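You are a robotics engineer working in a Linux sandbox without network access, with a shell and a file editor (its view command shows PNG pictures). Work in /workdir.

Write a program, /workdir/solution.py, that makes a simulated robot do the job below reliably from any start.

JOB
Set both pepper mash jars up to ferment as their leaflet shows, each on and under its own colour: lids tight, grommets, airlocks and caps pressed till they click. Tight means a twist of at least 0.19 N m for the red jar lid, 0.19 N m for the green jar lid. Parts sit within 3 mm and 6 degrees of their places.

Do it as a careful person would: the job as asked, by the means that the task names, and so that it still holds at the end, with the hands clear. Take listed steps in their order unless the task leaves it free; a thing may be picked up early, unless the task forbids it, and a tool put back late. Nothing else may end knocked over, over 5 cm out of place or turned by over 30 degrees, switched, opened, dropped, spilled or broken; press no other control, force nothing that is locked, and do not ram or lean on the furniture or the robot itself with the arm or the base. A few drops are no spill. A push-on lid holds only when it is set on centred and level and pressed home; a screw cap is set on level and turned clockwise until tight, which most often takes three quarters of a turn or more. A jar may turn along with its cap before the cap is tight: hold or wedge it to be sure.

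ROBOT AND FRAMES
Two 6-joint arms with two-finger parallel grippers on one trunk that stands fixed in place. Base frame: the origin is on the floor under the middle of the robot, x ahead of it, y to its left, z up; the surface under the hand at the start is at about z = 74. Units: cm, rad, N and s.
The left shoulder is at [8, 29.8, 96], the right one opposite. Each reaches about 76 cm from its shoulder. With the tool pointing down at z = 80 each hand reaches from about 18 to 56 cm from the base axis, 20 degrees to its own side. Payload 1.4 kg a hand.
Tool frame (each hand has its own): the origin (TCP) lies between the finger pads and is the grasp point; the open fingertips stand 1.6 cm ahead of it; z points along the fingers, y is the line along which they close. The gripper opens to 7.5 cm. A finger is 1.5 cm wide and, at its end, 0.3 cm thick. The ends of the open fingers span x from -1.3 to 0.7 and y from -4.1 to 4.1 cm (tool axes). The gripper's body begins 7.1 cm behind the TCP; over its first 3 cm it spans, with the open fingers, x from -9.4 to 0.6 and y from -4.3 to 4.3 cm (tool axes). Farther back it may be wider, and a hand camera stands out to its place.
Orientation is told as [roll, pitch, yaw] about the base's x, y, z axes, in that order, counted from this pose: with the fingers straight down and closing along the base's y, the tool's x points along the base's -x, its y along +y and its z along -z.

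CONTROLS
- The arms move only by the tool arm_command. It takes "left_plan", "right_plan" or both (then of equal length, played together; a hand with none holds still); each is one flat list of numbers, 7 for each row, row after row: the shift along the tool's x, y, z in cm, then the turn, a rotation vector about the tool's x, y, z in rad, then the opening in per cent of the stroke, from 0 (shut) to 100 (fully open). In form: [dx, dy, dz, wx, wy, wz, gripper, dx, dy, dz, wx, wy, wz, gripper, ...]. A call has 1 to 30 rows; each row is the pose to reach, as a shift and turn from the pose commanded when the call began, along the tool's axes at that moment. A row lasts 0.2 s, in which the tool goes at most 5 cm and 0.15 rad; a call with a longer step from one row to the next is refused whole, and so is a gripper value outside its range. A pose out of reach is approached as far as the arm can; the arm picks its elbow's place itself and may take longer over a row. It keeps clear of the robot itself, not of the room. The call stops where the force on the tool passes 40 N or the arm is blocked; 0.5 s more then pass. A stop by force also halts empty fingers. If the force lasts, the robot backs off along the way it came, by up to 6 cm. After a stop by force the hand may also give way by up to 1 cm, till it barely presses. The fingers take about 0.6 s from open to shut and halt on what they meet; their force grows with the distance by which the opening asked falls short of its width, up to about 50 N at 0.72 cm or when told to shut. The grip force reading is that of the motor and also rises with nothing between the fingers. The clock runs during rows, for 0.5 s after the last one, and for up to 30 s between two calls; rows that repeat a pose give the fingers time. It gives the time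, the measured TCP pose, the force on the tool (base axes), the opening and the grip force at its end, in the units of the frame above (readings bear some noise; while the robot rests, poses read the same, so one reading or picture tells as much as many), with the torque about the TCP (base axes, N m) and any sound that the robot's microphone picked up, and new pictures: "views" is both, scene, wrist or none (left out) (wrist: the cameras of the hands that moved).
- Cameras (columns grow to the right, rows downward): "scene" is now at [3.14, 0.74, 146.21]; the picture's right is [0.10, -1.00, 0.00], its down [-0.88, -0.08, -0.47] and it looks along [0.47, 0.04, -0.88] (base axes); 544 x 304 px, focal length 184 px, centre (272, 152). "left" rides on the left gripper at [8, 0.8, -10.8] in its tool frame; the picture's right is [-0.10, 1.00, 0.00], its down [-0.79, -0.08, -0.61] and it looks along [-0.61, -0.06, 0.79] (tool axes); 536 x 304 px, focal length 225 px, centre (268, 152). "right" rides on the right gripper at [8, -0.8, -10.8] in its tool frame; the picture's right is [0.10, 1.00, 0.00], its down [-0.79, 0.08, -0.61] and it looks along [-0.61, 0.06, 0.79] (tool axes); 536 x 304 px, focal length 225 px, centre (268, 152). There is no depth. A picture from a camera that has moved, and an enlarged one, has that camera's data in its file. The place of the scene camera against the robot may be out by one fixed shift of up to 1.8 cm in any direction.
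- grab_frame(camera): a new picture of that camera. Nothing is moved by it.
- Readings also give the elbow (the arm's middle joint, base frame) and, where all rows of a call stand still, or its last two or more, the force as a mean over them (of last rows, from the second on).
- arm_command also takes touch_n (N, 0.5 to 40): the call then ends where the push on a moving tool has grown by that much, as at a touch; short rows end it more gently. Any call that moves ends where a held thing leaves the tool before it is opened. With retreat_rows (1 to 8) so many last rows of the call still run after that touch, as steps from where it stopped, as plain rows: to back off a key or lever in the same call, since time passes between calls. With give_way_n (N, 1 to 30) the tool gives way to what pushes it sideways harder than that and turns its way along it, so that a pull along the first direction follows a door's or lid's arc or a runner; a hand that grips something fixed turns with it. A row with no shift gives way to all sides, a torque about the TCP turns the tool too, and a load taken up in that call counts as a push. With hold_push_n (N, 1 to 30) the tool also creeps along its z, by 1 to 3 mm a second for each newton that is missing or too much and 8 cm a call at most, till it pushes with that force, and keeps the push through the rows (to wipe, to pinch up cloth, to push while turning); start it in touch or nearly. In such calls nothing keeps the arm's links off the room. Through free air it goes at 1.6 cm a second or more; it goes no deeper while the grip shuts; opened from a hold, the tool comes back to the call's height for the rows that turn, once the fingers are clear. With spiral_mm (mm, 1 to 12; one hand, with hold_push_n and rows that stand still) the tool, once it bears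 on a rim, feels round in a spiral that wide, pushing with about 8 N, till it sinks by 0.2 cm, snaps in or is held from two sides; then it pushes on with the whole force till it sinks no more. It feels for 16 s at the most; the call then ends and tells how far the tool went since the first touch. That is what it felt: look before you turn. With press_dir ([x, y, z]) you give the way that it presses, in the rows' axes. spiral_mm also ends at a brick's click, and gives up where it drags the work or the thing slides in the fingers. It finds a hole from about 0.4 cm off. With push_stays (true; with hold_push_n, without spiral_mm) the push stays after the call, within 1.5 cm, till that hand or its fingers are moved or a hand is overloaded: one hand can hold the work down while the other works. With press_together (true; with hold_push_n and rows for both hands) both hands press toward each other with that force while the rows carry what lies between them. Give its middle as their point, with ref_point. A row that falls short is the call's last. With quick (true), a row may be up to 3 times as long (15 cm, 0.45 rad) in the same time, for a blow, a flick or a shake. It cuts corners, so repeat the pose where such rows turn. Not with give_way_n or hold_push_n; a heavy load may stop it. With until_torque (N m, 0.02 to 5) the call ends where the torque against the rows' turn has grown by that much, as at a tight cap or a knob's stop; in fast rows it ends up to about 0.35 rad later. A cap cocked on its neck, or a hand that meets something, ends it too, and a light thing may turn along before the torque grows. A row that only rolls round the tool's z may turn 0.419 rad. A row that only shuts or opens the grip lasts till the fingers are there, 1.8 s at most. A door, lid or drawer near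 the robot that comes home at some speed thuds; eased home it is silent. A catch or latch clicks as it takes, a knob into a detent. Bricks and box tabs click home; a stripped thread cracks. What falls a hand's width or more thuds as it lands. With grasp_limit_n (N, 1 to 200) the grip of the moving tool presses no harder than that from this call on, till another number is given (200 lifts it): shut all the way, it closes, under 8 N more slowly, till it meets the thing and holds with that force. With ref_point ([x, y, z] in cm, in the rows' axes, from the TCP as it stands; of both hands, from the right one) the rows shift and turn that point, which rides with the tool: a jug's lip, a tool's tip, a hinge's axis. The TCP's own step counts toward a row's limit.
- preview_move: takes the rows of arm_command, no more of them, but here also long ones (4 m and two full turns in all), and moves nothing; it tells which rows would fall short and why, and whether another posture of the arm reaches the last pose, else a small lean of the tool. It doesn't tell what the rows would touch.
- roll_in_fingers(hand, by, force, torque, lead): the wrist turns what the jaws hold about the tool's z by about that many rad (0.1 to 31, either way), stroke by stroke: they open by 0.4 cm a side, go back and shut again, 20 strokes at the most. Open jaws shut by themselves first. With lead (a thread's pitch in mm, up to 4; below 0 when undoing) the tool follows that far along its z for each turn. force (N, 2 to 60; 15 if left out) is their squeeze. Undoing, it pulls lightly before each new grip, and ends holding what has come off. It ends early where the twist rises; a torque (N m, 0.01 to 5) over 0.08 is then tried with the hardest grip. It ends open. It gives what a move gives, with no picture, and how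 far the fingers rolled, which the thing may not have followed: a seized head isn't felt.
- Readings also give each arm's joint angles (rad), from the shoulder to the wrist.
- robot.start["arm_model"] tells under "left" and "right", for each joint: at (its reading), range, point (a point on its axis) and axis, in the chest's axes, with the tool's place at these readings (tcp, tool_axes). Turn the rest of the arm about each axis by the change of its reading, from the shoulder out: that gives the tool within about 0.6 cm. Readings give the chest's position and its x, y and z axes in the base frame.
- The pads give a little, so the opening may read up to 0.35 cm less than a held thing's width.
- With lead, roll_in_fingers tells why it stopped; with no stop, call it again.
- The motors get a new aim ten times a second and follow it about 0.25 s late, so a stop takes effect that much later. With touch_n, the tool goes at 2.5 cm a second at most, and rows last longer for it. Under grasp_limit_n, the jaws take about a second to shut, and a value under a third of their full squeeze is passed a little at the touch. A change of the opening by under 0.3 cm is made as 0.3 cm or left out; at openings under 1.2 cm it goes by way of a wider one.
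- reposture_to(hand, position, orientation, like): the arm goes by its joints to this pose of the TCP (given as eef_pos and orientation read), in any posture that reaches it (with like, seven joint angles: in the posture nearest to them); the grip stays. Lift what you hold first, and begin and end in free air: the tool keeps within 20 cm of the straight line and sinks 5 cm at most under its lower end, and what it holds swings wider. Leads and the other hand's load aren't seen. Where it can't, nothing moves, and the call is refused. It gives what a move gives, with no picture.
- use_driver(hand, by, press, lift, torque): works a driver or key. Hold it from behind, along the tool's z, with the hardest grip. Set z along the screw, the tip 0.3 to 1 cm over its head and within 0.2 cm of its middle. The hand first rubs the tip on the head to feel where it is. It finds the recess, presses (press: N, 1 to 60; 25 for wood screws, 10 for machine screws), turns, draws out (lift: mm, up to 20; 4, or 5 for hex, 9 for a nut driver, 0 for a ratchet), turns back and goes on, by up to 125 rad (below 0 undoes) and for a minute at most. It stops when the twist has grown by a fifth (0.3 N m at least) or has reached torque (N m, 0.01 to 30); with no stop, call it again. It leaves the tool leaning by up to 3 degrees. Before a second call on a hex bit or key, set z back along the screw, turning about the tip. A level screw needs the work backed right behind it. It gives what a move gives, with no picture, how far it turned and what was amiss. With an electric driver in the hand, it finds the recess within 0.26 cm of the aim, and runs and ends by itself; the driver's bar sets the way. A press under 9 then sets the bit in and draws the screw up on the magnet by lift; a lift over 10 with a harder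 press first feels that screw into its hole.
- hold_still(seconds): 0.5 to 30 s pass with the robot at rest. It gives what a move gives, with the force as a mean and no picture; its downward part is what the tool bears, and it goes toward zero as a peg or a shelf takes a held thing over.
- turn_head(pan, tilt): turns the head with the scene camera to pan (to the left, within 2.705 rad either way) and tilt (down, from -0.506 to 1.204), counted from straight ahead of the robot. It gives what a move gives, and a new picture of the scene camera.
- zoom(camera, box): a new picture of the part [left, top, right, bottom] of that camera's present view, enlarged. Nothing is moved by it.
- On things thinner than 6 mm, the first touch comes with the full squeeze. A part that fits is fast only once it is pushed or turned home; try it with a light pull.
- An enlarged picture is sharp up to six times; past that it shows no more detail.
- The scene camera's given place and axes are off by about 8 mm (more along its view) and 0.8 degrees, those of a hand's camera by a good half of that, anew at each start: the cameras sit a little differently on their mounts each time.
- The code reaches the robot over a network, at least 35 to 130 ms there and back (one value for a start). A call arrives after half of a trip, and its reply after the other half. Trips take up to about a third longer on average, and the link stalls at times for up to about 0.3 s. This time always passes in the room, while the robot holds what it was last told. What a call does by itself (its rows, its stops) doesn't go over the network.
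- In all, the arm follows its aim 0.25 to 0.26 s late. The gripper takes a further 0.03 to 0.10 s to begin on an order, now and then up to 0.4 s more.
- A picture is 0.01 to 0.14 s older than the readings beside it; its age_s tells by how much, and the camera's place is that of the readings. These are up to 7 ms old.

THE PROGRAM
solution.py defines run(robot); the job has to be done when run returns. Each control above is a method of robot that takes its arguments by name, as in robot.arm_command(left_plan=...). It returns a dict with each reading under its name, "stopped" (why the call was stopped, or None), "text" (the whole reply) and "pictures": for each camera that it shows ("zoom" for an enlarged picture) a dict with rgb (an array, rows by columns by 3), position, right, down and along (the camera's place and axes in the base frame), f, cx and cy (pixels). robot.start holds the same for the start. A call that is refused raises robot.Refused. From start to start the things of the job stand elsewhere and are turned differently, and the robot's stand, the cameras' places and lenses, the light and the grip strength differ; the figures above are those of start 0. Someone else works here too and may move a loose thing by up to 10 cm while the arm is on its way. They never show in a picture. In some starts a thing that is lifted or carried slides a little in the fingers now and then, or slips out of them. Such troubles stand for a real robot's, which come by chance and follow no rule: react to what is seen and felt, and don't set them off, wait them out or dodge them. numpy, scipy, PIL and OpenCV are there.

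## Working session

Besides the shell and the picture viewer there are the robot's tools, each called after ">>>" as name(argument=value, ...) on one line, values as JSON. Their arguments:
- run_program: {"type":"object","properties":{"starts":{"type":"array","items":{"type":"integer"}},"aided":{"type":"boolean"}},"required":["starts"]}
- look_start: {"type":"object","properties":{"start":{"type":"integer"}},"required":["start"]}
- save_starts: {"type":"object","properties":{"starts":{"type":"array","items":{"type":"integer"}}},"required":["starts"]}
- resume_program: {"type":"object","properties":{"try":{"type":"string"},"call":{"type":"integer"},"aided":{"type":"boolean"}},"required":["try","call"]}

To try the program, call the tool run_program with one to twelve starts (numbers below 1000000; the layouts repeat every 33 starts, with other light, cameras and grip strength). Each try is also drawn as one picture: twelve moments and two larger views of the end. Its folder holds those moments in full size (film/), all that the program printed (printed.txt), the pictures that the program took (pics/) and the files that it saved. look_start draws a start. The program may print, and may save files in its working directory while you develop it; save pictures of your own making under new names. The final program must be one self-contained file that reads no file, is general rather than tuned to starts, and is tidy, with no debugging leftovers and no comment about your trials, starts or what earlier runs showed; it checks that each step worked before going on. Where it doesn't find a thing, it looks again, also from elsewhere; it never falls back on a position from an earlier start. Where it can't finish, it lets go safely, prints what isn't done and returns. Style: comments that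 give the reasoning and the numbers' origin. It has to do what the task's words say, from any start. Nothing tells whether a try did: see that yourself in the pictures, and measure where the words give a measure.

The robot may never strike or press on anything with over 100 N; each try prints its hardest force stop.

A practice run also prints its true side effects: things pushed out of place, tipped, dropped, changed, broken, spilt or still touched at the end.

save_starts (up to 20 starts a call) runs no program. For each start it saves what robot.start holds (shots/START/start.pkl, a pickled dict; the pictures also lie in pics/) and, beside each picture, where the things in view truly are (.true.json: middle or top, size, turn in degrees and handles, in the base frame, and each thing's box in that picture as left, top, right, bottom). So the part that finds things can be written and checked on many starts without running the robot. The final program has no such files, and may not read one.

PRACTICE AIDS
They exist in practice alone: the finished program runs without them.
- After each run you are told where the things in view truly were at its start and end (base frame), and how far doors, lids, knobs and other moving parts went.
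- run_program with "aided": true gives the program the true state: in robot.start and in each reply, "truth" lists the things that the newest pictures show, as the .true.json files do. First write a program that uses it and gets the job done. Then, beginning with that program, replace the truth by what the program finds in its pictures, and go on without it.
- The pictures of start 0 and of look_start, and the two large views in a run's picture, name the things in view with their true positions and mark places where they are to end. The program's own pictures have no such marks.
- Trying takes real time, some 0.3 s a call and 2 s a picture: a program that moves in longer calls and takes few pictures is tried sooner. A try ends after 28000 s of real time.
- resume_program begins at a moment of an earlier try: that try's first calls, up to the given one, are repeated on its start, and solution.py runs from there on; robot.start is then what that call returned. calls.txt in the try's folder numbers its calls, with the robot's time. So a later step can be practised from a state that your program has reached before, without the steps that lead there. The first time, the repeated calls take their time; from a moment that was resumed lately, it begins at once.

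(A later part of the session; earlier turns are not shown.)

```bash
cd /workdir && cat src/e_vision.py src/c_shapes.py
```

```text
# ---------------------------------------------------------------------------
# Fitting known shapes to pictures by their edges
# ---------------------------------------------------------------------------

PINCH = np.array([0.15, 0.0, 1.15])  # the point of the tool that goes on a part's axis
SLIDE = np.r_[0.15, 0.04, 0.15, np.radians([1.5, 5, 1.5])]  # doubt of a carried part, along the tool's axes


def camera_pose(picture):
    axes = np.c_[picture["right"], picture["down"], picture["along"]]
    return frame(Rotation.from_matrix(axes).as_matrix(), picture["position"])


class View:
    """A picture and its camera, whose pose is the filter's and not the one that is told."""

    def __init__(self, picture, camera, covers=()):
        self.rgb, self.camera, self.f = picture["rgb"], camera, float(picture["f"])
        self.centre = np.array([picture["cx"], picture["cy"]]) - 0.5  # of pixel middles
        self.height, self.width = self.rgb.shape[:2]
        self.smooth = cv2.GaussianBlur(self.rgb.astype(np.float32), (0, 0), 0.8)
        self.covered = np.zeros((self.height, self.width), np.uint8)  # by the robot itself
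        for corners in covers:
            pixels = np.clip(self.project(corners), -20000, 20000).astype(np.int32)
            cv2.fillConvexPoly(self.covered, cv2.convexHull(pixels), 1)

    @property
    def eye(self):
        return self.camera.pose[:3, 3]

    def project(self, points):
        local = carry(inverse(self.camera.pose), points)
        return self.centre + self.f * local[..., :2] / np.maximum(local[..., 2:], 0.5)

    def depth(self, points):
        pose = self.camera.pose
        return (np.asarray(points) - pose[:3, 3]) @ pose[:3, 2]

    def scale(self, thing):
        """Pixels to a cm at the thing."""
        return self.f / max(self.depth(thing.middle), 3.0)

    def inside(self, pixels, border=2):
        return ((pixels > border) & (pixels < (self.width - 1 - border, self.height - 1 - border))).all(-1)

    def sample(self, pixels, image=None):
        pixels = np.asarray(pixels, np.float32)
        return cv2.remap(self.smooth if image is None else image, pixels[..., 0], pixels[..., 1],
                         cv2.INTER_LINEAR, borderMode=cv2.BORDER_REPLICATE)

    def on_plane(self, pixels, height):
        """Where the rays of the pixels meet a level plane."""
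        pixels = np.asarray(pixels, float)
        rays = np.concatenate([(pixels - self.centre) / self.f, np.ones(pixels.shape[:-1] + (1,))], -1)
        rays = rays @ self.camera.pose[:3, :3].T
        return self.eye + rays * (height - self.eye[2]) / np.minimum(rays[..., 2:], -1e-3)


def outline(shape, eye, step):
    """Points on the shape's edges about step apart, and their tangents; all in its own frame."""
    points, tangents = [], []
    lines = list(shape.lines)
    for radius, z in shape.rings:
        count = int(np.clip(2 * np.pi * radius / step, 10, 90))
        a = np.arange(count) * 2 * np.pi / count
        points.append(np.c_[radius * np.cos(a), radius * np.sin(a), np.full(count, z)])
        tangents.append(np.c_[-np.sin(a), np.cos(a), np.zeros(count)])
    for (r0, z0), (r1, z1), (x, y) in shape.cones:
        away, radius = np.hypot(eye[0] - x, eye[1] - y), r0 + (r1 - r0) * (eye[2] - z0) / (z1 - z0)
        if away > 1.2 * abs(radius):
            for a in np.arctan2(eye[1] - y, eye[0] - x) + np.array([-1, 1]) * np.arccos(radius / away):
                lines.append(np.array([(x + r * np.cos(a), y + r * np.sin(a), z) for r, z in ((r0, z0), (r1, z1))]))
    for a, b in lines:
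        count = int(np.clip(np.linalg.norm(b - a) / step, 1, 40))
        points.append(a + (b - a) * ((np.arange(count) + 0.5) / count)[:, None])
        tangents.append(np.tile(unit(b - a), (count, 1)))
    return np.concatenate(points), np.concatenate(tangents)


def hidden(points, eye, thing):
    """Which of the points the thing hides from the eye."""
    skin = 0.03  # solids are shrunk by this, so that they don't hide their own edges
    back = inverse(thing.pose)
    p = carry(back, points)
    d = carry(back, eye) - p
    d = np.where(np.abs(d) < 1e-9, 1e-9, d)
    result = np.zeros(len(p), bool)
    drums, boxes = thing.shape.opaque
    for low, high in boxes:
        a, b = (low + skin - p) / d, (high - skin - p) / d
        result |= np.maximum(np.minimum(a, b).max(1), 0) < np.minimum(np.maximum(a, b).min(1), 1)
    flat = d[:, 0] ** 2 + d[:, 1] ** 2
    nearest = -(p[:, 0] * d[:, 0] + p[:, 1] * d[:, 1]) / flat
    miss = p[:, 0] ** 2 + p[:, 1] ** 2 - nearest ** 2 * flat
    for radius, z0, z1 in drums:
        half = np.sqrt(np.maximum((radius - skin) ** 2 - miss, 0) / flat)
        a, b = (z0 + skin - p[:, 2]) / d[:, 2], (z1 - skin - p[:, 2]) / d[:, 2]
        result |= (np.maximum(np.maximum(np.minimum(a, b), nearest - half), 0)
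                   < np.minimum(np.minimum(np.maximum(a, b), nearest + half), 1))
    return result


def visible_edges(view, thing, others, step, border=2):
    """Points on the edges of the thing that the view shows (own frame), and their tangents."""
    eye, pose, middle = view.eye, thing.pose, thing.middle
    depth = view.depth(middle)
    reach = view.f * thing.shape.size / max(depth - thing.shape.size, 1.0)
    if depth < 3 or not view.inside(view.project(middle), border - reach):
        return np.zeros((0, 3)), np.zeros((0, 3))
    local, tangents = outline(thing.shape, carry(inverse(pose), eye), step)
    points = carry(pose, local)
    pixels = view.project(points)
    keep = view.inside(pixels, border) & (view.depth(points) > 2) & ~hidden(points, eye, thing)
    if "finger" not in thing.kind:
        keep &= view.sample(pixels[None], view.covered)[0] == 0
    sight = unit(middle - eye)
    for other in others:
        offset = other.middle - eye
        near = np.linalg.norm(offset - (offset @ sight) * sight) < other.shape.size + thing.shape.size
        if other is not thing and near:
            keep &= ~hidden(points, eye, other)
    return local[keep], tangents[keep]


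def across(view, pose, local, tangents):
    """Edge points in the base frame, their pixels, and the edges' unit normals in the picture."""
    points = carry(pose, local)
    pixels = view.project(points)
    along = unit(view.project(carry(pose, local + 0.01 * tangents)) - pixels)
    return points, pixels, np.c_[-along[:, 1], along[:, 0]]


def contrast(step, level):
    """Strength of a colour step. A change of hue counts more than one of brightness,
    which shadows make as well; dividing by the level evens out the light."""
    bright = (step * unit(level + 4.0)).sum(-1)
    hue = np.maximum((step ** 2).sum(-1) - bright ** 2, 0)
    return np.sqrt(bright ** 2 + 6.0 * hue) / (np.linalg.norm(level, axis=-1) + 25.0)


def find_edges(view, pixels, normals, window):
    """For each point the offset of the best edge within about window pixels, and a weight."""
    stride = max(0.5, window / 8)
    reach = int(np.ceil(1.5 * window / stride))
    offsets = np.arange(-reach - 1, reach + 2) * stride
    line = pixels[:, None] + offsets[:, None] * normals[:, None]
    sideways = 1.5 * max(stride, 1.0) * np.c_[normals[:, 1], -normals[:, 0]][:, None]
    colours = sum(view.sample(line + s * sideways) for s in (-1, 0, 1)) / 3
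    strength = contrast((colours[:, 2:] - colours[:, :-2]) / min(stride, 1.0),
                        (colours[:, 2:] + colours[:, :-2]) / 2)
    offsets, before, here, after = offsets[2:-2], strength[:, :-2], strength[:, 1:-1], strength[:, 2:]
    peaks = np.where((here >= before) & (here > after), here, 0)
    best = np.argmax(np.sqrt(peaks) * np.exp(-0.5 * (offsets / window) ** 2), 1)
    rows = np.arange(len(best))
    a, b, c, peak = before[rows, best], here[rows, best], after[rows, best], peaks[rows, best]
    found = offsets[best] + stride * np.clip(0.5 * (a - c) / np.minimum(a - 2 * b + c, -1e-9), -1, 1)
    return found, peak ** 2 / (peak ** 2 + 0.06 ** 2)  # grain alone gives about 0.02


def edge_field(view, grid, shrink):
    """For a grid of pixels, shrink apart: (cos 2a, sin 2a) of each edge normal a, 0 off edges."""
    taps = [(0, 0)] if shrink < 1.3 else 0.4 * shrink * np.array([(-1, -1), (-1, 1), (1, -1), (1, 1)])
    image = sum(view.sample(grid + tap) for tap in taps) / len(taps)
    dx, dy = (cv2.Sobel(image, cv2.CV_32F, *order, scale=0.25) for order in ((1, 0), (0, 1)))
    xx, yy, diagonal = (contrast(step, image) ** 2 for step in (dx, dy, dx + dy))
    field = np.dstack([xx - yy, diagonal - xx - yy]) / (xx + yy + 0.06 ** 2)[..., None]
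    return cv2.GaussianBlur((field * view.inside(grid, 0)[..., None]).astype(np.float32), (0, 0), 0.8)


def search(view, thing, others, reach, poses=None, patches=()):
    """Slides the thing's outline over the picture, by up to reach cm, for each of the poses.

    Gives the best share of matching edges, its pose and its shift in pixels. A patch is a map
    of how well the pixels suit one of the thing's colours, the points that have this colour,
    and the share of the score that is left if they don't show it.
    """
    start, per_cm = thing.local, view.scale(thing)
    best = (0.0, thing.pose, np.zeros(2))
    shrink = max(1.0, per_cm * thing.shape.size / 70, per_cm / 11)
    slide = int(np.ceil(reach * per_cm / shrink))
    templates = []
    for pose in [thing.pose] if poses is None else poses:
        thing.pose = pose
        local, tangents = visible_edges(view, thing, others, 2.5 * shrink / per_cm)
        if len(local) >= 10:
            templates.append((pose,) + across(view, pose, local, tangents)[1:])
    thing.local = start
    if not templates:
        return best
    everywhere = np.concatenate([pixels for _, pixels, _ in templates])
    middle = (everywhere.min(0) + everywhere.max(0)) / 2
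    half = int(np.abs(everywhere - middle).max() / shrink) + 1
    grid = middle + shrink * np.stack(np.meshgrid(*[np.arange(-half - slide, half + slide + 1)] * 2), -1)
    field = edge_field(view, grid, shrink)
    patches = [(view.sample(grid, likeness), points, rest) for likeness, points, rest in patches]
    far = np.hypot(*np.meshgrid(*[np.arange(-slide, slide + 1)] * 2)) / slide
    for pose, pixels, normals in templates:
        columns, rows = np.rint((pixels - middle) / shrink).astype(int).T + half
        stamp = np.zeros((2 * half + 1, 2 * half + 1, 2), np.float32)
        doubled = np.c_[normals[:, 0] ** 2 - normals[:, 1] ** 2, 2 * normals[:, 0] * normals[:, 1]]
        np.add.at(stamp, (rows, columns), doubled / len(pixels))
        score = cv2.matchTemplate(field, stamp, cv2.TM_CCORR) - 0.05 * far ** 2
        for likeness, points, rest in patches:
            spots = np.clip(np.rint((view.project(carry(pose, points)) - middle) / shrink).astype(int) + half, 0, 2 * half)
            fill = sum(likeness[y:y + len(score), x:x + len(score)] for x, y in spots) / len(spots)
            score *= np.minimum(rest + fill / 0.35, 1)
        row, column = np.unravel_index(np.argmax(score), score.shape)
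        if score[row, column] > best[0]:
            best = (float(score[row, column]), pose, shrink * (np.array([column, row]) - slide))
    return best


def edge_slopes(view, thing, points, normals):
    """How many pixels edge points move along their normals for a step of the filter's state."""
    pose = view.camera.pose
    local = carry(inverse(pose), points)
    depth = local[:, 2:]
    pull = view.f / depth * np.c_[normals, -(normals * local[:, :2]).sum(1, keepdims=True) / depth] @ pose[:3, :3].T
    return np.c_[pull, np.cross(points, pull)] @ (thing.slopes() - view.camera.slopes())


def best_views(views, thing, scenery):
    """Of each camera the picture that shows the thing best, with the edges that it shows."""
    for camera in dict.fromkeys(view.camera for view in views):
        own = [view for view in views if view.camera is camera]
        view = max(own, key=lambda view: len(visible_edges(view, thing, scenery, 0.3)[0]) * view.f ** 0.4)
        local, tangents = visible_edges(view, thing, scenery, max(0.12, 4.0 / view.scale(thing)))
        if len(local) >= 10 and view.scale(thing) * thing.shape.size > 6:
            yield view, local, tangents


MATCH = 0.25  # share of matching edges from which a search counts as a find; bare table gives 0.1


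def fit(views, things, scenery, focus=None):
    """Corrects the belief by pictures of one moment. Things out of focus have little say.

    Gives for each thing in view the best share of its edges that were met, 0 if it isn't there.
    """
    met, sights = {}, []
    for thing in things:
        for view, local, tangents in best_views(views, thing, scenery):
            if "finger" not in thing.kind or thing.parent is view.camera.parent:
                met[thing] = 0.0
                reach = np.clip(0.3 + 3.5 * thing.doubt(view.camera), 0.5, 4.0)
                score, _, slide = search(view, thing, scenery, reach)
                if score > MATCH:
                    sights.append((thing, view, local, tangents, across(view, thing.pose, local, tangents)[1] + slide, reach))

    def rounds():
        # First the finds of the search are brought to agree, then each edge is looked for,
        # ever more narrowly. Neighbouring points err alike, so a thing counts as 20 at most.
        for rough, width in [(True, 1.0), (True, 0.4), (True, 0.15)] + [(False, w) for w in (0.25, 0.15, 0.1, 0.06, 0.05)]:
            parts = []
            met.update(dict.fromkeys(met, 0.0))
            for thing, view, local, tangents, searched, reach in sights:
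                per_cm = view.scale(thing)
                points, pixels, normals = across(view, thing.pose, local, tangents)
                if rough:
                    window = 2 * max(width * reach, 0.3) * per_cm
                    found, weight, noise = ((searched - pixels) * normals).sum(1), np.ones(len(local)), 0.3 * per_cm
                else:
                    window = max(width * per_cm, 1.2)
                    found, weight = find_edges(view, pixels, normals, window)
                    noise = np.hypot(max(0.45, 0.35 * window), thing.shape.blur * per_cm)
                    met[thing] = max(met[thing], np.mean(weight * (np.abs(found) < max(1.0, 0.05 * per_cm))))
                say = min(1.0, 20 / len(local)) * (1.0 if focus is None or thing in focus else 0.15)
                parts.append((edge_slopes(view, thing, points, normals), found,
                              say * weight / noise ** 2, np.full(len(local), 0.6 * window)))
            yield [np.concatenate(column) for column in zip(*parts)]

    if sights:
        views[0].camera.belief.absorb(rounds())
    return met


def slide_scores(view, part, slides):
    """How well the picture suits a held part after each of the slides between the pads."""
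    eye, start, scores = view.eye, part.local, np.zeros(len(slides))
    shrink = max(1.0, view.scale(part) / 8)
    grid = shrink * np.stack(np.meshgrid(np.arange(view.width / shrink), np.arange(view.height / shrink)), -1)
    shown = view.inside(grid) & (view.sample(grid, view.covered) == 0)
    field = np.dstack([edge_field(view, grid, shrink) * shown[..., None], shown]).astype(np.float32)
    for angle in np.unique(slides[:, 4]):
        part.local, rows = nudged(start, np.r_[0, 0, 0, 0, angle, 0], PINCH), slides[:, 4] == angle
        local, tangents = outline(part.shape, carry(inverse(part.pose), eye), 0.25)
        keep = ~hidden(carry(part.pose, local), eye, part)
        points, _, normals = across(view, part.pose, local[keep], tangents[keep])
        pixels = view.project(points + (slides[rows, :3] @ part.parent.pose[:3, :3].T)[:, None])
        cosine, sine, there = np.moveaxis(view.sample(pixels / shrink, field), -1, 0)
        match = cosine * (normals[:, 0] ** 2 - normals[:, 1] ** 2) + sine * 2 * normals[:, 0] * normals[:, 1]
        scores[rows] = match.sum(1) / (there.sum(1) + 0.15 * len(points))
    part.local = start
    return scores


def follow_slide(views, part):
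    """A held part may slide and swing farther than fit() searches, so all such poses are tried.

    Tells whether one is taken. By chance a wrong one scores up to twice as high as the right one.
    """
    steps, angles = np.arange(-2.55, 2.6, 0.15), np.radians(np.arange(-48, 49, 6))
    slides = np.stack(np.meshgrid(steps, [0], steps, [0], angles, [0]), -1).reshape(-1, 6)
    scores = sum(slide_scores(view, part, slides) for view in views)
    if scores.max() < 2 * scores[np.linalg.norm(slides * [1, 1, 1, 3, 3, 3], axis=1) < 0.5].max() + 0.15:
        return False
    part.put(part.parent, part.parent.pose @ nudged(part.local, slides[np.argmax(scores)], PINCH), 1.5 * SLIDE)
    return True


# ---------------------------------------------------------------------------
# The shapes of the things. Sizes are in cm, measured in close-up pictures.
# A thing's own frame has its origin under its middle, and z points up as it is fitted.
# ---------------------------------------------------------------------------

TABLE_Z, TABLE_SIZE = 74.0, (63.3, 73.7)


class Shape:
    """Edges that show in a picture, and the solids behind them.

    Edges are rings (radius, height), the outlines of barrels (radius, from, to, and x and y if
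    they are off the axis) and of cones (ring, ring), and lines (point, point); the true ones
    may be off by blur.
    Solids are drums (radius, from, to) and boxes (low corner, high corner).
    Where a thing is of glass, only the boxes of its filling hide edges.
    """

    def __init__(self, rings=(), barrels=(), cones=(), lines=(), drums=(), boxes=(), filling=None, blur=0.03):
        self.rings, self.drums, self.boxes, self.blur = rings, drums, boxes, blur
        self.cones = [((r, z0), (r, z1), centre or (0, 0)) for r, z0, z1, *centre in barrels] + [(*cone, (0, 0)) for cone in cones]
        self.opaque = (drums, boxes) if filling is None else ((), filling)
        self.lines = np.array(lines, float).reshape(-1, 2, 3)
        corners = [(s * r, s * r, z) for r, z0, z1 in drums for s, z in ((-1, z0), (1, z1))]
        corners += [corner for box in boxes for corner in box]
        self.low, self.high = np.min(corners, 0), np.max(corners, 0)
        self.middle = (self.low + self.high) / 2
        self.size = np.linalg.norm(self.high - self.low) / 2

    def distance(self, points):
        """How far points in the shape's frame lie outside it."""
        out, height = np.hypot(points[..., 0], points[..., 1]), points[..., 2]
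        beyond = [np.stack([out - r, np.maximum(z0 - height, height - z1)], -1) for r, z0, z1 in self.drums]
        beyond += [np.maximum(low - points, points - high) for low, high in self.boxes]
        return np.min([np.linalg.norm(np.maximum(b, 0), axis=-1) + np.minimum(b.max(-1), 0) for b in beyond], 0)

    def skin(self):
        """Points round the ends of the solids, which stand for a carried thing."""
        around = np.arange(12) * np.pi / 6
        points = [(r * np.cos(a), r * np.sin(a), z) for r, z0, z1 in self.drums for z in (z0, z1) for a in around]
        for low, high in self.boxes:
            points += list(lattice(low, high))
        return np.array(points)


def lattice(low, high):
    """27 points that fill a box."""
    return np.stack(np.meshgrid(*np.linspace(low, high, 3).T), -1).reshape(-1, 3)


def oblong(x, y, half_x, half_y, z, trim):
    """The four edges of a level rectangle, each shortened by trim at both ends."""
    a, b = half_x - trim, half_y - trim
    return ([((x - a, y + s * half_y, z), (x + a, y + s * half_y, z)) for s in (-1, 1)]
            + [((x + s * half_x, y - b, z), (x + s * half_x, y + b, z)) for s in (-1, 1)])


def block(x, y, half_x, half_y, z0, z1):
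    return np.array([(x - half_x, y - half_y, z0), (x + half_x, y + half_y, z1)])


def finger_shape(side):
    """The outline of one finger as its hand's camera sees it; the pad lies in y = 0."""
    lines = np.array(FINGER_LINES) * [1, side, 1]
    return Shape(lines=lines, boxes=[block(0, side * 0.5, 2.0, 0.5, -3.5, 1.5)], filling=[])


FINGER_LINES = [((-0.67, 0, 1.2), (-1.82, 0, -0.1)), ((-2.15, 0, -0.7), (-3.85, 0, -3.4)),
                ((0.7, 0.23, 1.3), (0.9, 0.46, -0.9)), ((1.0, 0.47, -1.5), (1.25, 1.39, -4.4))]
POCKET_X, POCKET_Y, POCKET_FLOOR = 5.79, 0.57, 1.0
LABEL_Y = -4.26
LEAFLET_LEAN = np.radians(30)

SHAPES = {
    "stand": Shape(
        lines=oblong(0, 0, 11.5, 5.56, POCKET_FLOOR, 0.3) + oblong(0, 0, 11.42, 5.48, 0, 0.3)
        + [edge for x in (-POCKET_X, POCKET_X) for edge in oblong(x, POCKET_Y, 3.68, 3.68, 3.13, 0.2)
           + oblong(x, POCKET_Y, 2.88, 2.88, 3.13, 0.2) + oblong(x, LABEL_Y, 3.45, 0.87, POCKET_FLOOR, 0.1)],
        boxes=[block(0, 0, 11.43, 5.49, 0, POCKET_FLOOR)]
        + [block(x, POCKET_Y, 3.68, 3.68, 0, 3.13) for x in (-POCKET_X, POCKET_X)]),
    "rack": Shape(
        lines=oblong(0, 0, 2.8, 2.8, 0.44, 0.2) + oblong(0, 0, 1.36, 1.36, 2.32, 0.1)
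        + oblong(0, 0, 0.54, 0.54, 2.32, 0.05),
        boxes=[block(0, 0, 2.8, 2.8, 0, 0.44), block(0, 0, 1.36, 1.36, 0, 2.32)]),
    "jar": Shape(
        rings=[(2.42, 9.1), (2.12, 9.1)],
        barrels=[(2.39, 7.6, 9.1)] + [(0.72, 0.8, 5.6, x, y) for x in (-1.82, 1.82) for y in (-1.82, 1.82)],
        lines=oblong(0, 0, 2.54, 2.54, 5.72, 0.7) + oblong(0, 0, 2.54, 2.54, 0.43, 0.7),
        drums=[(2.42, 7.0, 9.15)], boxes=[block(0, 0, 2.8, 2.8, 0, 7.2)], blur=0.12,
        filling=[block(0, 0, x, y, 0.43, 5.72) for x, y in ((2.53, 1.85), (2.32, 2.32), (1.85, 2.53))]),
    "weight": Shape(
        rings=[(1.91, 0), (1.91, 0.75), (1.76, 0.9), (0.72, 2.1)], barrels=[(1.91, 0, 0.75)],
        cones=[((0.62, 0.9), (0.73, 2.05))], drums=[(1.91, 0, 0.75), (1.76, 0, 0.9), (0.62, 0, 2.14), (0.7, 1.8, 2.1)]),
    "lid": Shape(
        rings=[(2.8, 1.73), (0.72, 1.73), (2.78, 0)], barrels=[(2.78, 0, 1.73)], drums=[(2.78, 0, 1.73)]),
    "grommet": Shape(
        rings=[(1.19, 1.5), (0.54, 1.5), (1.19, 0.52), (0.71, 0)], barrels=[(1.19, 0.52, 1.5), (0.71, 0, 0.5)],
        drums=[(1.19, 0.52, 1.5), (0.71, 0, 0.6)]),
    "airlock": Shape(
        rings=[(1.69, 2.19), (1.69, 2.49), (1.67, 6.71), (0.42, 0.02), (0.47, 1.68), (0.85, 1.68)],
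        barrels=[(1.66, 2.2, 6.6), (0.47, 0.15, 1.6)], cones=[((0.87, 1.68), (1.69, 2.19))],
        drums=[(1.69, 2.19, 6.7), (0.45, 0, 2.0), (0.85, 1.68, 2.2), (1.25, 1.95, 2.2)], blur=0.05),
    "bell": Shape(
        rings=[(0.96, 2.94), (1.11, 2.78), (1.11, 0)], barrels=[(1.11, 0, 2.78)],
        drums=[(1.11, 0, 2.78), (0.96, 0, 2.94)]),
    "cap": Shape(
        rings=[(1.85, 1.54), (1.97, 1.41), (1.97, 0)], barrels=[(1.97, 0, 1.41)],
        drums=[(1.97, 0, 1.41), (1.85, 0, 1.54)]),
    "leaflet": Shape(
        lines=[((0, y, 0.5), (0, y, 30.0)) for y in (-21.0, 21.0)] + [((0, -20.5, 0), (0, 20.5, 0))],
        boxes=[block(0.3, 0, 0.3, 21.0, 0, 30.6)], blur=0.15),
    "finished jar": Shape(drums=[(2.9, 0, 10.8), (2.0, 10.8, 17.6)]),
    "left finger": finger_shape(1),
    "right finger": finger_shape(-1),
}
```

```bash
cd /workdir && cat ov.py | head -50; ./py ov.py 027_start17 17 35 66 87
```

```text
import sys
from PIL import Image,ImageDraw
ims=[];run=None
for a in sys.argv[1:]:
    if 'start' in a: run=a;continue
    im=Image.open(f'runs/{run}/ov/{int(a):03d}.jpg');w=1240 if im.width>2.5*im.height else 620 if im.height<500 else 1240;im=im.resize((w,int(w*im.height/im.width)));ImageDraw.Draw(im).text((3,3),run+' #'+a,fill='magenta');ims.append(im)
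o=Image.new('RGB',(1240,sum(i.height for i in ims)));y=0
for i in ims: o.paste(i,(0,y));y+=i.height
o.save('tmp/a.png')
```

View /workdir/tmp/a.png

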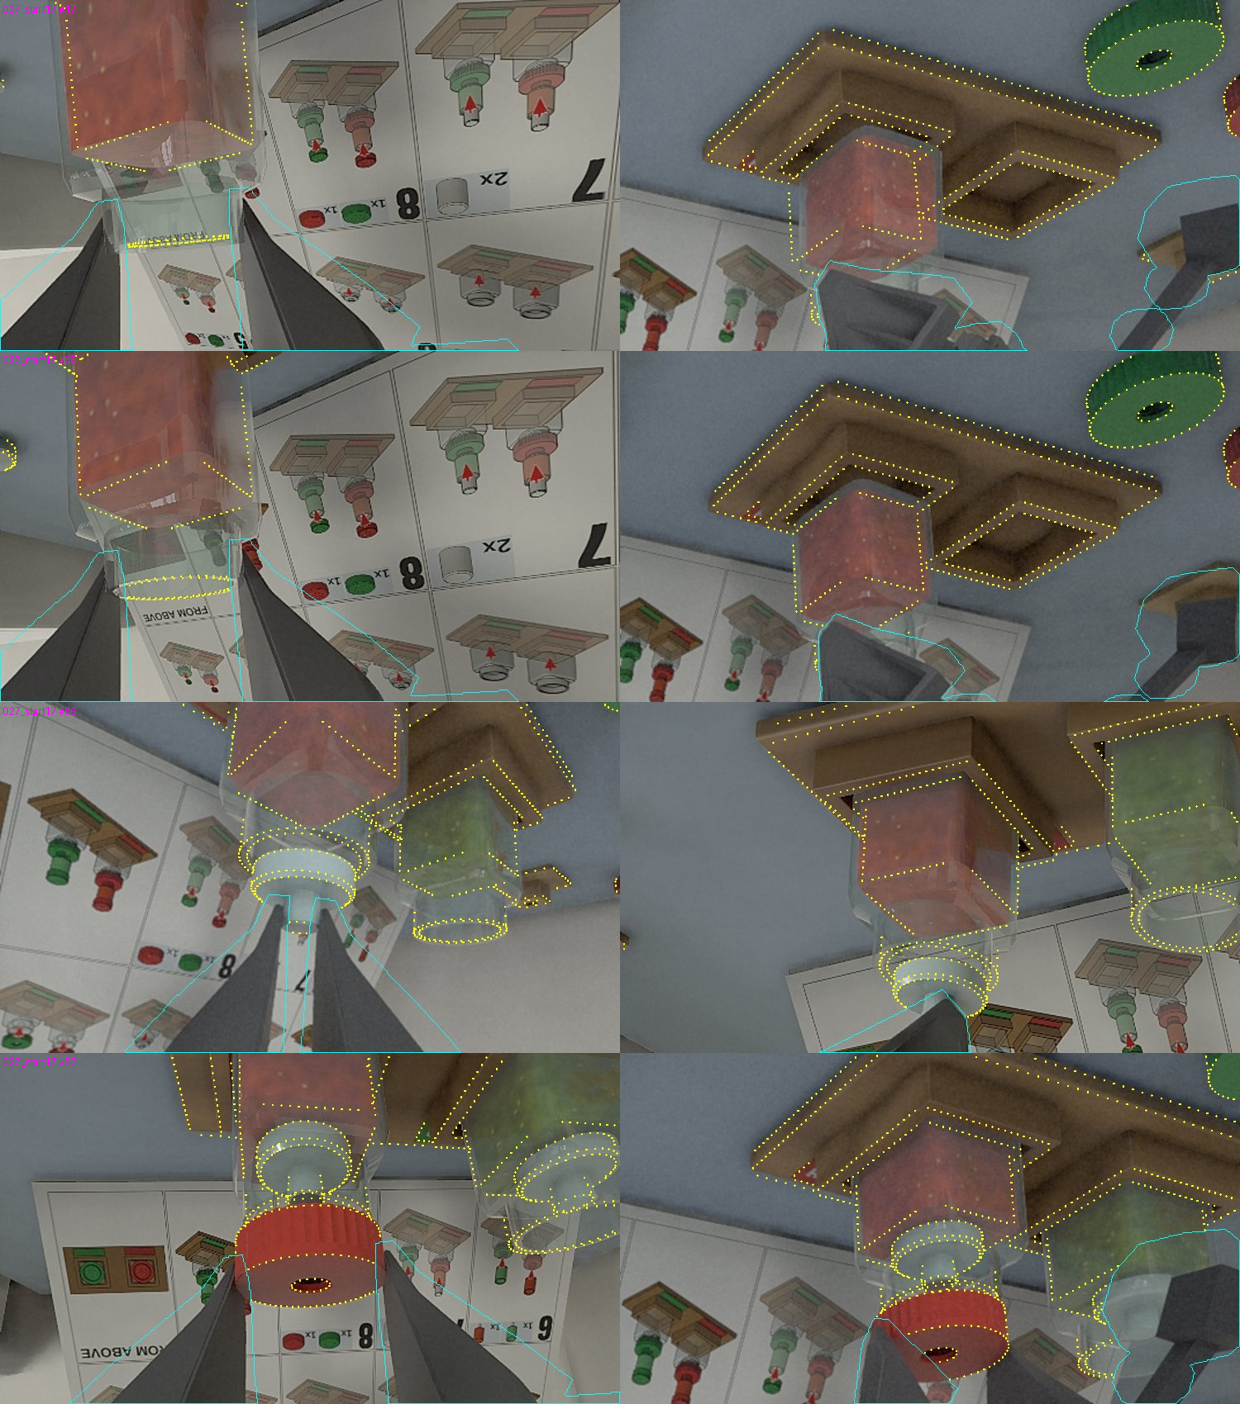

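```bash
cd /workdir && cat src/h_bench.py src/d_belief.py; cat tmp/bb.py
```

```text
# ---------------------------------------------------------------------------
# The bench: what stands where, how to look at it, and how to get about without touching it
# ---------------------------------------------------------------------------

# Balls that stand for an arm, by pictures of it: link (see links()), centre and radius.
BALLS = ([(0, (0, 0, z), 4.8) for z in (11, 17, 22)] + [(1, (0, 0, 0), 5.8)]
         + [(1, (-1, 0, z), 4.8) for z in (6, 11, 16, 21)] + [(2, (0, 0, 0), 4.6)]
         + [(2, (x, 0, WRIST_LINK), 3.8) for x in (0, -4, -7.5)]
         + [(4, (-HAND_CRANK, 0, z), 3.3) for z in (-11, -14)]
         + [(4, (x, y, -8.2), 1.9) for x in (-7.9, -4.4, -0.9) for y in (-3, 0, 3)]
         + [(4, (x, 0, -12.3), 1.2) for x in (1, 3.5, 6)] + [(4, (8.7, 0, -11.7), 2.4)])
RADII = np.array([radius for _, _, radius in BALLS])
FAR = 4.0  # distances are of no interest beyond this
# What the robot keeps its hands away from, as preview_move tells, seen from an arm's yaw axis:
# the plate that the arms stand on, and the arm's own foot.
BODY = Shape(drums=[(8.0, 60, 106)], boxes=[np.array([(-40, -72, 60), (12, 12, 86)])])

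PARTS = ([("leaflet", None), ("stand", None), ("rack", None), ("rack", None)]
         + [(kind, colour) for kind in ("lid", "cap", "jar", "grommet", "airlock") for colour in ("red", "green")]
         + [("weight", None), ("weight", None), ("bell", None), ("bell", None)])  # the surest finds first


def balls(q, side):
    frames = links(q, side)
    return np.stack([(frames[link] @ np.r_[centre, 1.0])[..., :3] for link, centre, _ in BALLS], -2)


def parked(hand):
    """High and to the side, where an arm hides nothing from the scene camera and its own camera sees the stand."""
    return tool_pose((24, 32 * hand.side - 1, 111), -0.2 * hand.side, np.radians(36))


class Trouble(Exception):
    """A step went wrong in a way that calls for a new look at the table."""


class Bench:
    def __init__(self, robot):
        self.robot, self.belief = robot, Belief()
        self.hands = [Hand(robot, self.belief, name) for name in SIDE]
        # The scene camera's error along the table is booked on the table and all that is on it.
        self.table = Node(self.belief, None, np.eye(4), spread(0.9, 0, 0, 0.7))
        self.parts = [Thing(self.table, kind, colour, np.eye(4), np.zeros(6)) for kind, colour in PARTS]
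        self.stand, self.known = self.parts[1], []
        self.random = np.random.default_rng(0)
        for hand in self.hands:
            fit([self.view(hand, hand.picture)], hand.fingers, [])
            hand.glide(parked(hand), speed=15)
        picture = robot.turn_head(pan=0.13, tilt=0.98)["pictures"]["scene"]
        self.camera = Node(self.belief, self.table, camera_pose(picture), spread(0.01, 0.8, 0.7, 0.01))
        self.overview = View(picture, self.camera)
        self.extent = table_extent(self.overview)
        self.furnish()
        self.survey()
        self.take_bearings()

    def furnish(self):
        """A wall runs along the table's left and far edges, and a fridge stands at its right."""
        (near, right), (far, left) = self.extent
        SHAPES["top"] = Shape(boxes=[np.array([(near, right, 0), (far, left, TABLE_Z)])])
        SHAPES["walls"] = Shape(boxes=np.array([[(-99, left + 0.5, 0), (199, 199, 199)], [(far, -199, 0), (199, 199, 199)],
                                                [(near - 6, -199, 0), (199, right - 2.5, 87)]]))
        SHAPES["plate"] = Shape(boxes=[np.array([(-30, -42, 80), (16, 42, 89)])])  # hides near things from the hands
        self.top, self.walls, self.plate = (Thing(self.table, kind, None, self.table.pose, np.zeros(6))
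                                            for kind in ("top", "walls", "plate"))
        self.to_come = [Thing(self.stand, "finished jar", None, self.stand.pose @ shift(x, POCKET_Y), np.zeros(6))
                        for x in (-POCKET_X, POCKET_X)]

    @contextmanager
    def imagine(self, more=(), less=()):
        """For planning with things that are not there yet, or without some that are."""
        known = self.known
        self.known = [thing for thing in known if thing not in less] + list(more)
        try:
            yield
        finally:
            self.known = known

    def loose(self, part):
        return part.parent is self.table

    def stack(self, thing):
        """The thing, all that it stands on and, but for the stand, all that is fitted to these."""
        under = self.stack(thing.parent) if isinstance(thing.parent, Thing) else []
        return under + [part for part in self.known if part.parent is thing and (thing.kind != "stand")] + [thing]

    def other(self, hand):
        return self.hands[hand is self.hands[0]]

    def make_way(self, worker=None):
        for hand in self.hands:
            if hand is not worker:
                self.travel(hand, parked(hand))
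                if hand.opening > 2 and not hand.held:
                    hand.grip(1.5)  # open fingers would hide the stand from its camera

    def survey(self):
        """Checks all things in an enlarged scene picture and looks for those that are missing."""
        self.make_way()
        low, high = self.extent
        pixels = self.overview.project(lattice(np.r_[low, TABLE_Z], np.r_[high, TABLE_Z + 9]))
        size = np.array([self.overview.width, self.overview.height])
        tile = size // 4
        counts = np.minimum(np.ceil(np.ptp(pixels, axis=0) / tile).astype(int), 4)
        corner = np.clip((pixels.min(0) + pixels.max(0) - counts * tile) // 2, 0, size - counts * tile).astype(int)
        view = View(stitch([self.robot.zoom(camera="scene", box=np.r_[at, at + tile].tolist())["pictures"]["zoom"]
                            for at in corner + tile * np.array(list(np.ndindex(*counts)))]), self.camera)
        first = not self.known
        for part in filter(self.loose, self.known):
            self.belief.loosen(part, spread(0.3, 0, 0, 3))
        for part, share in fit([view], self.known, self.known).items():
            if share < 0.3 and self.loose(part):
                self.known.remove(part)
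        self.find(view)
        if first:
            self.extent = table_extent(view)
            self.furnish()

    def find(self, view):
        tint, found = tints(view, *self.extent), []
        for part in self.parts:
            if part not in self.known:
                if part.kind == "leaflet":
                    pose, sigma = find_leaflet(view, tint, self.extent), spread(0.7, 0.1, 1.0, 1.0)
                else:
                    score, pose = locate(view, tint, self.extent, part, self.known, resting_poses(part.kind))
                    pose, sigma = pose if score > FOUND else None, spread(0.5, 0.02, 0.2, 5)
                if pose is not None:
                    part.put(self.table, pose, sigma)
                    self.known.append(part)
                    found.append(part)
        fit([view], found, self.known)

    def view(self, hand, picture):
        """A view through a hand's camera, with that gripper and the other arm masked."""
        other, bare = self.other(hand), View(picture, hand.camera)
        covers = sum(hand.finger_hulls(), [carry(hand.pose, lattice((-10, -6.5, -7.5), (1.6, 6.5, -6.2)))])
        near_finger = other.finger_hulls()[int(carry(inverse(other.pose), bare.eye)[1] > 0)]
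        arm = balls(other.angles, other.side)[:, None] + RADII[:, None, None] * unit(lattice(-np.ones(3), np.ones(3)))
        return View(picture, hand.camera, covers + [hull for hull in near_finger + list(arm) if bare.depth(hull).min() > 3])

    def landmarks(self):
        """The printed lines of the leaflet would be mistaken for its edges."""
        return [thing for thing in self.known if thing.kind != "leaflet"]

    def take_bearings(self):
        """The first picture of a hand's camera may be 3 cm off, so it should show many things.

        Pictures in three postures tell the errors of the joints from those of the table's place.
        """
        for hand in self.hands:
            self.make_way(hand)
            hand.opening = FULL_GAP
            for pose in (tool_pose((30, 5 + 17 * hand.side, 96), -0.3 * hand.side, 0.15),
                         tool_pose((40, 3 + 12 * hand.side, 97), -0.4 * hand.side, 0.45), parked(hand)):
                self.travel(hand, pose)
                picture = self.robot.grab_frame(camera=hand.name)["pictures"][hand.name]
                fit([self.view(hand, picture)], self.landmarks() + hand.fingers, self.known + [self.plate])

    def close_up(self, hand, focus):
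        """An enlarged picture round the things."""
        sketch = View(hand.picture, hand.camera)
        pixels = sketch.project(np.concatenate([carry(thing.pose, thing.shape.skin()) for thing in focus]))
        size = np.array([sketch.width, sketch.height])
        border = sketch.scale(focus[0]) * (0.8 + 2 * focus[0].doubt(hand))
        box = np.rint(size * np.clip(((np.ptp(pixels, axis=0) + 2 * border) / size).max(), 1 / 6, 0.7))
        corner = np.clip((pixels.min(0) + pixels.max(0) - box) // 2, 0, size - box)
        reply = self.robot.zoom(camera=hand.name, box=np.r_[corner, corner + box].astype(int).tolist())
        return self.view(hand, reply["pictures"]["zoom"])

    def look(self, hand, *focus, wide=False):
        """One camera tells depth only to 3 mm or so, so that of the parked hand looks on from the side.

        Gives for each thing the best share of its edges that a picture has met.
        """
        views, onlooker = [self.close_up(hand, focus)], self.other(hand)
        sketch = View(onlooker.picture, onlooker.camera)
        if sketch.inside(sketch.project(focus[0].middle)):
            # What counts in its picture is how the things stand to each other, not where they are.
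            self.belief.loosen(onlooker, np.r_[np.zeros(6), SLACK / 2])
            views.append(self.close_up(onlooker, focus))
        around = [self.view(hand, self.robot.grab_frame(camera=hand.name)["pictures"][hand.name])] if wide else []
        fingers = hand.fingers if hand.gap > 7.4 else []
        things, focus = self.landmarks() + fingers, sum((self.stack(thing) for thing in focus), fingers)
        met = fit(views + around, things, self.known + [self.plate], focus)
        if met.get(hand.held, 1) < 0.5 and follow_slide(views, hand.held):
            met = fit(views + around, things, self.known + [self.plate], focus)
        return met

    def clearance(self, hand, q, gap, spare=()):
        """For each set of joint angles the least distance between the arm and anything else.

        The fingers and what they hold may touch the things to spare.
        """
        tips = finger_points(gap).reshape(-1, 3)
        if hand.held:
            tips = np.r_[tips, carry(hand.held.local, hand.held.shape.skin())]
        arm = balls(q, hand.side)
        points = np.concatenate([arm, carry(forward(q, hand.side), tips)], 1)
        radii = np.r_[RADII, np.zeros(len(tips))]
        other = self.other(hand)
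        theirs = np.r_[balls(other.angles, other.side), [other.pose[:3, 3] - 2 * other.pose[:3, 2]]]
        apart = cdist(arm.reshape(-1, 3), theirs) - np.r_[RADII, 6.0]
        least = np.minimum((apart.min(1).reshape(len(q), -1) - RADII).min(1) - 1.5, FAR)
        as_read = (balls(q - hand.error[:6], hand.side) * [1, hand.side, 1] - YAW_AXIS * [1, 1, 0])[:, 8:]
        least = np.minimum(least, (BODY.distance(as_read) - RADII[8:]).min(1))
        for thing in self.known + [self.top, self.walls]:
            if thing is not hand.held:
                count = len(RADII) if thing in spare else len(radii)
                rows, columns = np.nonzero(cdist(points[:, :count].reshape(-1, 3), [thing.middle]).reshape(len(q), -1)
                                           < radii[:count] + thing.shape.size + FAR)
                distance = thing.shape.distance(carry(inverse(thing.pose), points[rows, columns])) - radii[columns]
                np.minimum.at(least, rows, distance)
        return least

    def detours(self, hand, start, goal):
        """Ways to the goal as lists of poses: straight, up and over, and then by chance."""
        yield [goal]
        shoulder = YAW_AXIS * [1, hand.side, 1]

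        def moved(pose, height, back):
            towards = unit((shoulder - pose[:3, 3]) * [1, 1, 0])
            return frame(p=back * towards + max(height - pose[2, 3], 0) * UP) @ pose

        for height in range(80, 110, 4):
            for leave, arrive in ((0, 0), (0, 7), (7, 0), (7, 7), (15, 15)):
                yield [moved(start, height, leave), moved(goal, height, arrive), goal]
        lean = np.arccos(np.clip(-start[2, 2], -1, 1))
        for _ in range(300):
            bearing, radius = self.random.uniform(-1.2, 0.4) * hand.side, self.random.uniform(22, 50)
            point = shoulder + (radius * np.cos(bearing), radius * np.sin(bearing), self.random.uniform(-10, 14))
            via = tool_pose(point, bearing + self.random.uniform(-0.4, 0.4), lean if hand.load else self.random.uniform(0.2, 1.0))
            height, back = self.random.uniform(76, 98), self.random.uniform(0, 8)
            yield [moved(start, height, back), via, moved(goal, height, back), goal]

    def travel(self, hand, goal, spare=()):
        """Goes to the goal with room to spare, and the slower the less room there is."""
        start = hand.pose
        if np.linalg.norm(offset_from(goal, start, np.zeros(3)) * [1, 1, 1, 22, 22, 22]) < 1.2:
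            return
        gap = max(hand.gap, hand.opening)
        ends, limits = hand.reach(np.array([start, goal]))
        room_at_ends = self.clearance(hand, ends, gap, spare)
        if limits[1] < 0 or room_at_ends[1] < -0.2:
            raise Trouble(f"no room for the {hand.name} hand")
        for wish in (2.5, 1.2):
            for corners in self.detours(hand, start, goal):
                legs = [np.linalg.norm(offset_from(b, a, np.zeros(3)) * [1, 1, 1, 22, 22, 22]) for a, b in zip([start] + corners, corners)]
                poses = np.concatenate([between(a, b, np.linspace(0, 1, int(leg) + 2)[1:])
                                        for a, b, leg in zip([start] + corners, corners, legs)])
                q, margin = hand.reach(poses)
                if margin.min() < min(0.06, limits.min() - 0.01):
                    continue
                way = np.concatenate([sum(legs[:i]) + np.linspace(0, leg, int(leg) + 2)[1:] for i, leg in enumerate(legs)])
                room = self.clearance(hand, q, gap, spare)
                needed = np.minimum(room_at_ends[0] + 0.12 * way, room_at_ends[1] + 0.12 * (way[-1] - way)) - 0.25
                if (room > np.minimum(needed, wish)).all():
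                    to_corner = np.abs(way[:, None] - np.cumsum([0] + legs)).min(1)
                    speed = np.minimum(np.minimum(5 + 5 * np.maximum(room, 0), 5 + 3 * to_corner), 14 if hand.load else 21)
                    clock = np.cumsum(np.diff(np.r_[0, way]) / speed)
                    ticks = np.linspace(0, clock[-1], int(clock[-1] / 0.2) + 2)[1:]
                    q = np.r_[[hand.angles], q]
                    hand.follow(np.stack([np.interp(ticks, np.r_[0, clock], angle) for angle in q.T], 1))
                    if np.abs(hand.angles - q[-1]).max() > 0.05:
                        hand.stay()
                        raise Trouble(f"the {hand.name} hand has fallen short")
                    return
        raise Trouble(f"no free way for the {hand.name} hand")


# ---------------------------------------------------------------------------
# What is known of the poses, and how well
# ---------------------------------------------------------------------------

def spread(across_cm, up_cm, tilt_deg, yaw_deg):
    """How far a pose may be off: one standard deviation for each part of a nudge."""
    return np.r_[across_cm, across_cm, up_cm, np.radians([tilt_deg, tilt_deg, yaw_deg])]


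def nudged(pose, step, pivot):
    """The pose shifted by step[:3] and turned by step[3:] about the pivot."""
    R = rotmat(step[3:])
    return frame(R, pivot + step[:3] - R @ pivot) @ pose


def offset_from(pose, prior, pivot):
    """The step of nudged() that leads from the prior to the pose; pivot is in their own frame."""
    return np.r_[carry(pose, pivot) - carry(prior, pivot), rotvec(pose[:3, :3] @ prior[:3, :3].T)]


def about(point):
    """Turns a nudge about the base's origin into the same nudge about the point."""
    matrix = np.eye(6)
    matrix[:3, 3:] = np.cross(point, np.eye(3))
    return matrix


class Belief:
    """An iterated Kalman filter. Its members hold their own values; it holds their covariance."""

    def __init__(self):
        self.covariance = np.zeros((0, 0))
        self.members = []

    def enrol(self, member, sigma):
        size = len(self.covariance)
        member.block = slice(size, size + len(sigma))
        self.covariance = np.pad(self.covariance, (0, len(sigma)))
        self.members.append(member)
        self.loosen(member, sigma)

    def loosen(self, member, sigma, keep=1.0):
        """Adds doubt; keep is the share of the old error that lasts."""
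        keep = np.broadcast_to(keep, len(sigma))
        self.covariance[member.block] *= keep[:, None]
        self.covariance[:, member.block] *= keep
        self.covariance[member.block, member.block] += np.diag(np.square(sigma))

    def absorb(self, rounds):
        """Takes in one measurement, which a generator makes anew after each step.

        A round gives the slopes of its residuals by the state, the residuals, their weights,
        and the size from which a residual is taken for a mistake.
        """
        size = len(self.covariance)
        moved, gain = np.zeros(size), np.eye(size)
        for slopes, found, weight, tolerance in rounds:
            step = np.zeros(size)
            for ease in (3.0, 1.5, 1.0, 1.0):
                miss = (found - slopes @ step) / (ease * tolerance)
                weighted = slopes * (weight / (1 + miss ** 2) ** 2)[:, None]
                gain = np.eye(size) + self.covariance @ (weighted.T @ slopes)
                step = np.linalg.solve(gain, self.covariance @ (weighted.T @ found) - moved)
            moved += step
            for member in self.members:
                member.nudge(step[member.block])
        narrowed = np.linalg.solve(gain, self.covariance)
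        self.covariance = (narrowed + narrowed.T) / 2


class Node:
    """A pose that rides on a parent: the table, another thing or a hand."""

    def __init__(self, belief, parent, pose, sigma, pivot=(0.0, 0.0, 0.0)):
        self.belief, self.parent, self.pivot = belief, parent, np.asarray(pivot, float)
        self.pose = pose
        belief.enrol(self, sigma)

    @property
    def pose(self):
        return self.parent.pose @ self.local if self.parent else self.local

    @pose.setter
    def pose(self, pose):
        self.local = inverse(self.parent.pose) @ pose if self.parent else pose

    def put(self, parent, pose, sigma):
        """Starts afresh on another parent; sigma is along the parent's axes."""
        self.parent = parent
        self.pose = pose
        self.belief.loosen(self, sigma, keep=0.0)

    def nudge(self, step):
        if step.any():
            self.local = nudged(self.local, step, carry(self.local, self.pivot))

    def slopes(self):
        """The nudge about the base's origin that a step of the filter's state gives it."""
        slopes = self.parent.slopes() if self.parent else np.zeros((6, len(self.belief.covariance)))
        axes = self.parent.pose[:3, :3] if self.parent else np.eye(3)
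        slopes[:, self.block] = about(-carry(self.pose, self.pivot)) @ np.kron(np.eye(2), axes)
        return slopes

    def doubt(self, other):
        """The standard deviation of its place against the other's, at its worst, in cm."""
        slopes = (about(carry(self.pose, self.pivot)) @ (self.slopes() - other.slopes()))[:3]
        return np.sqrt(max(np.linalg.eigvalsh(slopes @ self.belief.covariance @ slopes.T)[-1], 0.0))


class Thing(Node):
    def __init__(self, parent, kind, colour, pose, sigma):
        self.kind, self.colour, self.shape = kind, colour, SHAPES[kind]
        super().__init__(parent.belief, parent, pose, sigma, self.shape.middle)

    @property
    def name(self):
        return f"{self.colour} {self.kind}" if self.colour else self.kind

    @property
    def middle(self):
        return carry(self.pose, self.pivot)
import sys
from dev import *
run=sys.argv[1]
import json,glob
for n in map(int,sys.argv[2:]):
    b=bench_from(run,n)
    if n==int(sys.argv[2]): now=b.now
    print('before fit',n,'table',b.table.pose[:3,3],np.degrees(rotvec(b.table.pose[:3,:3])))
    cam=[m for m in b.belief.members if type(m).__name__=='Node' and m.parent is b.table][0]
    print(' scene cam',cam.pose[:3,3],np.sqrt(np.diag(b.belief.covariance)[cam.block]))
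    for h in b.hands: print(' ',h.name,'err deg',np.degrees(h.error[:6]),'sd',np.degrees(np.sqrt(np.diag(b.belief.covariance)[h.block][:6])),'cam',h.camera.local[:3,3])
    print('  ',' '.join('%s %s'%(p.name,(p.middle-truth_of(p,now)['centre'])[:2].round(1)) for p in b.known if truth_of(p,now) and p.kind!='leaflet'))
```

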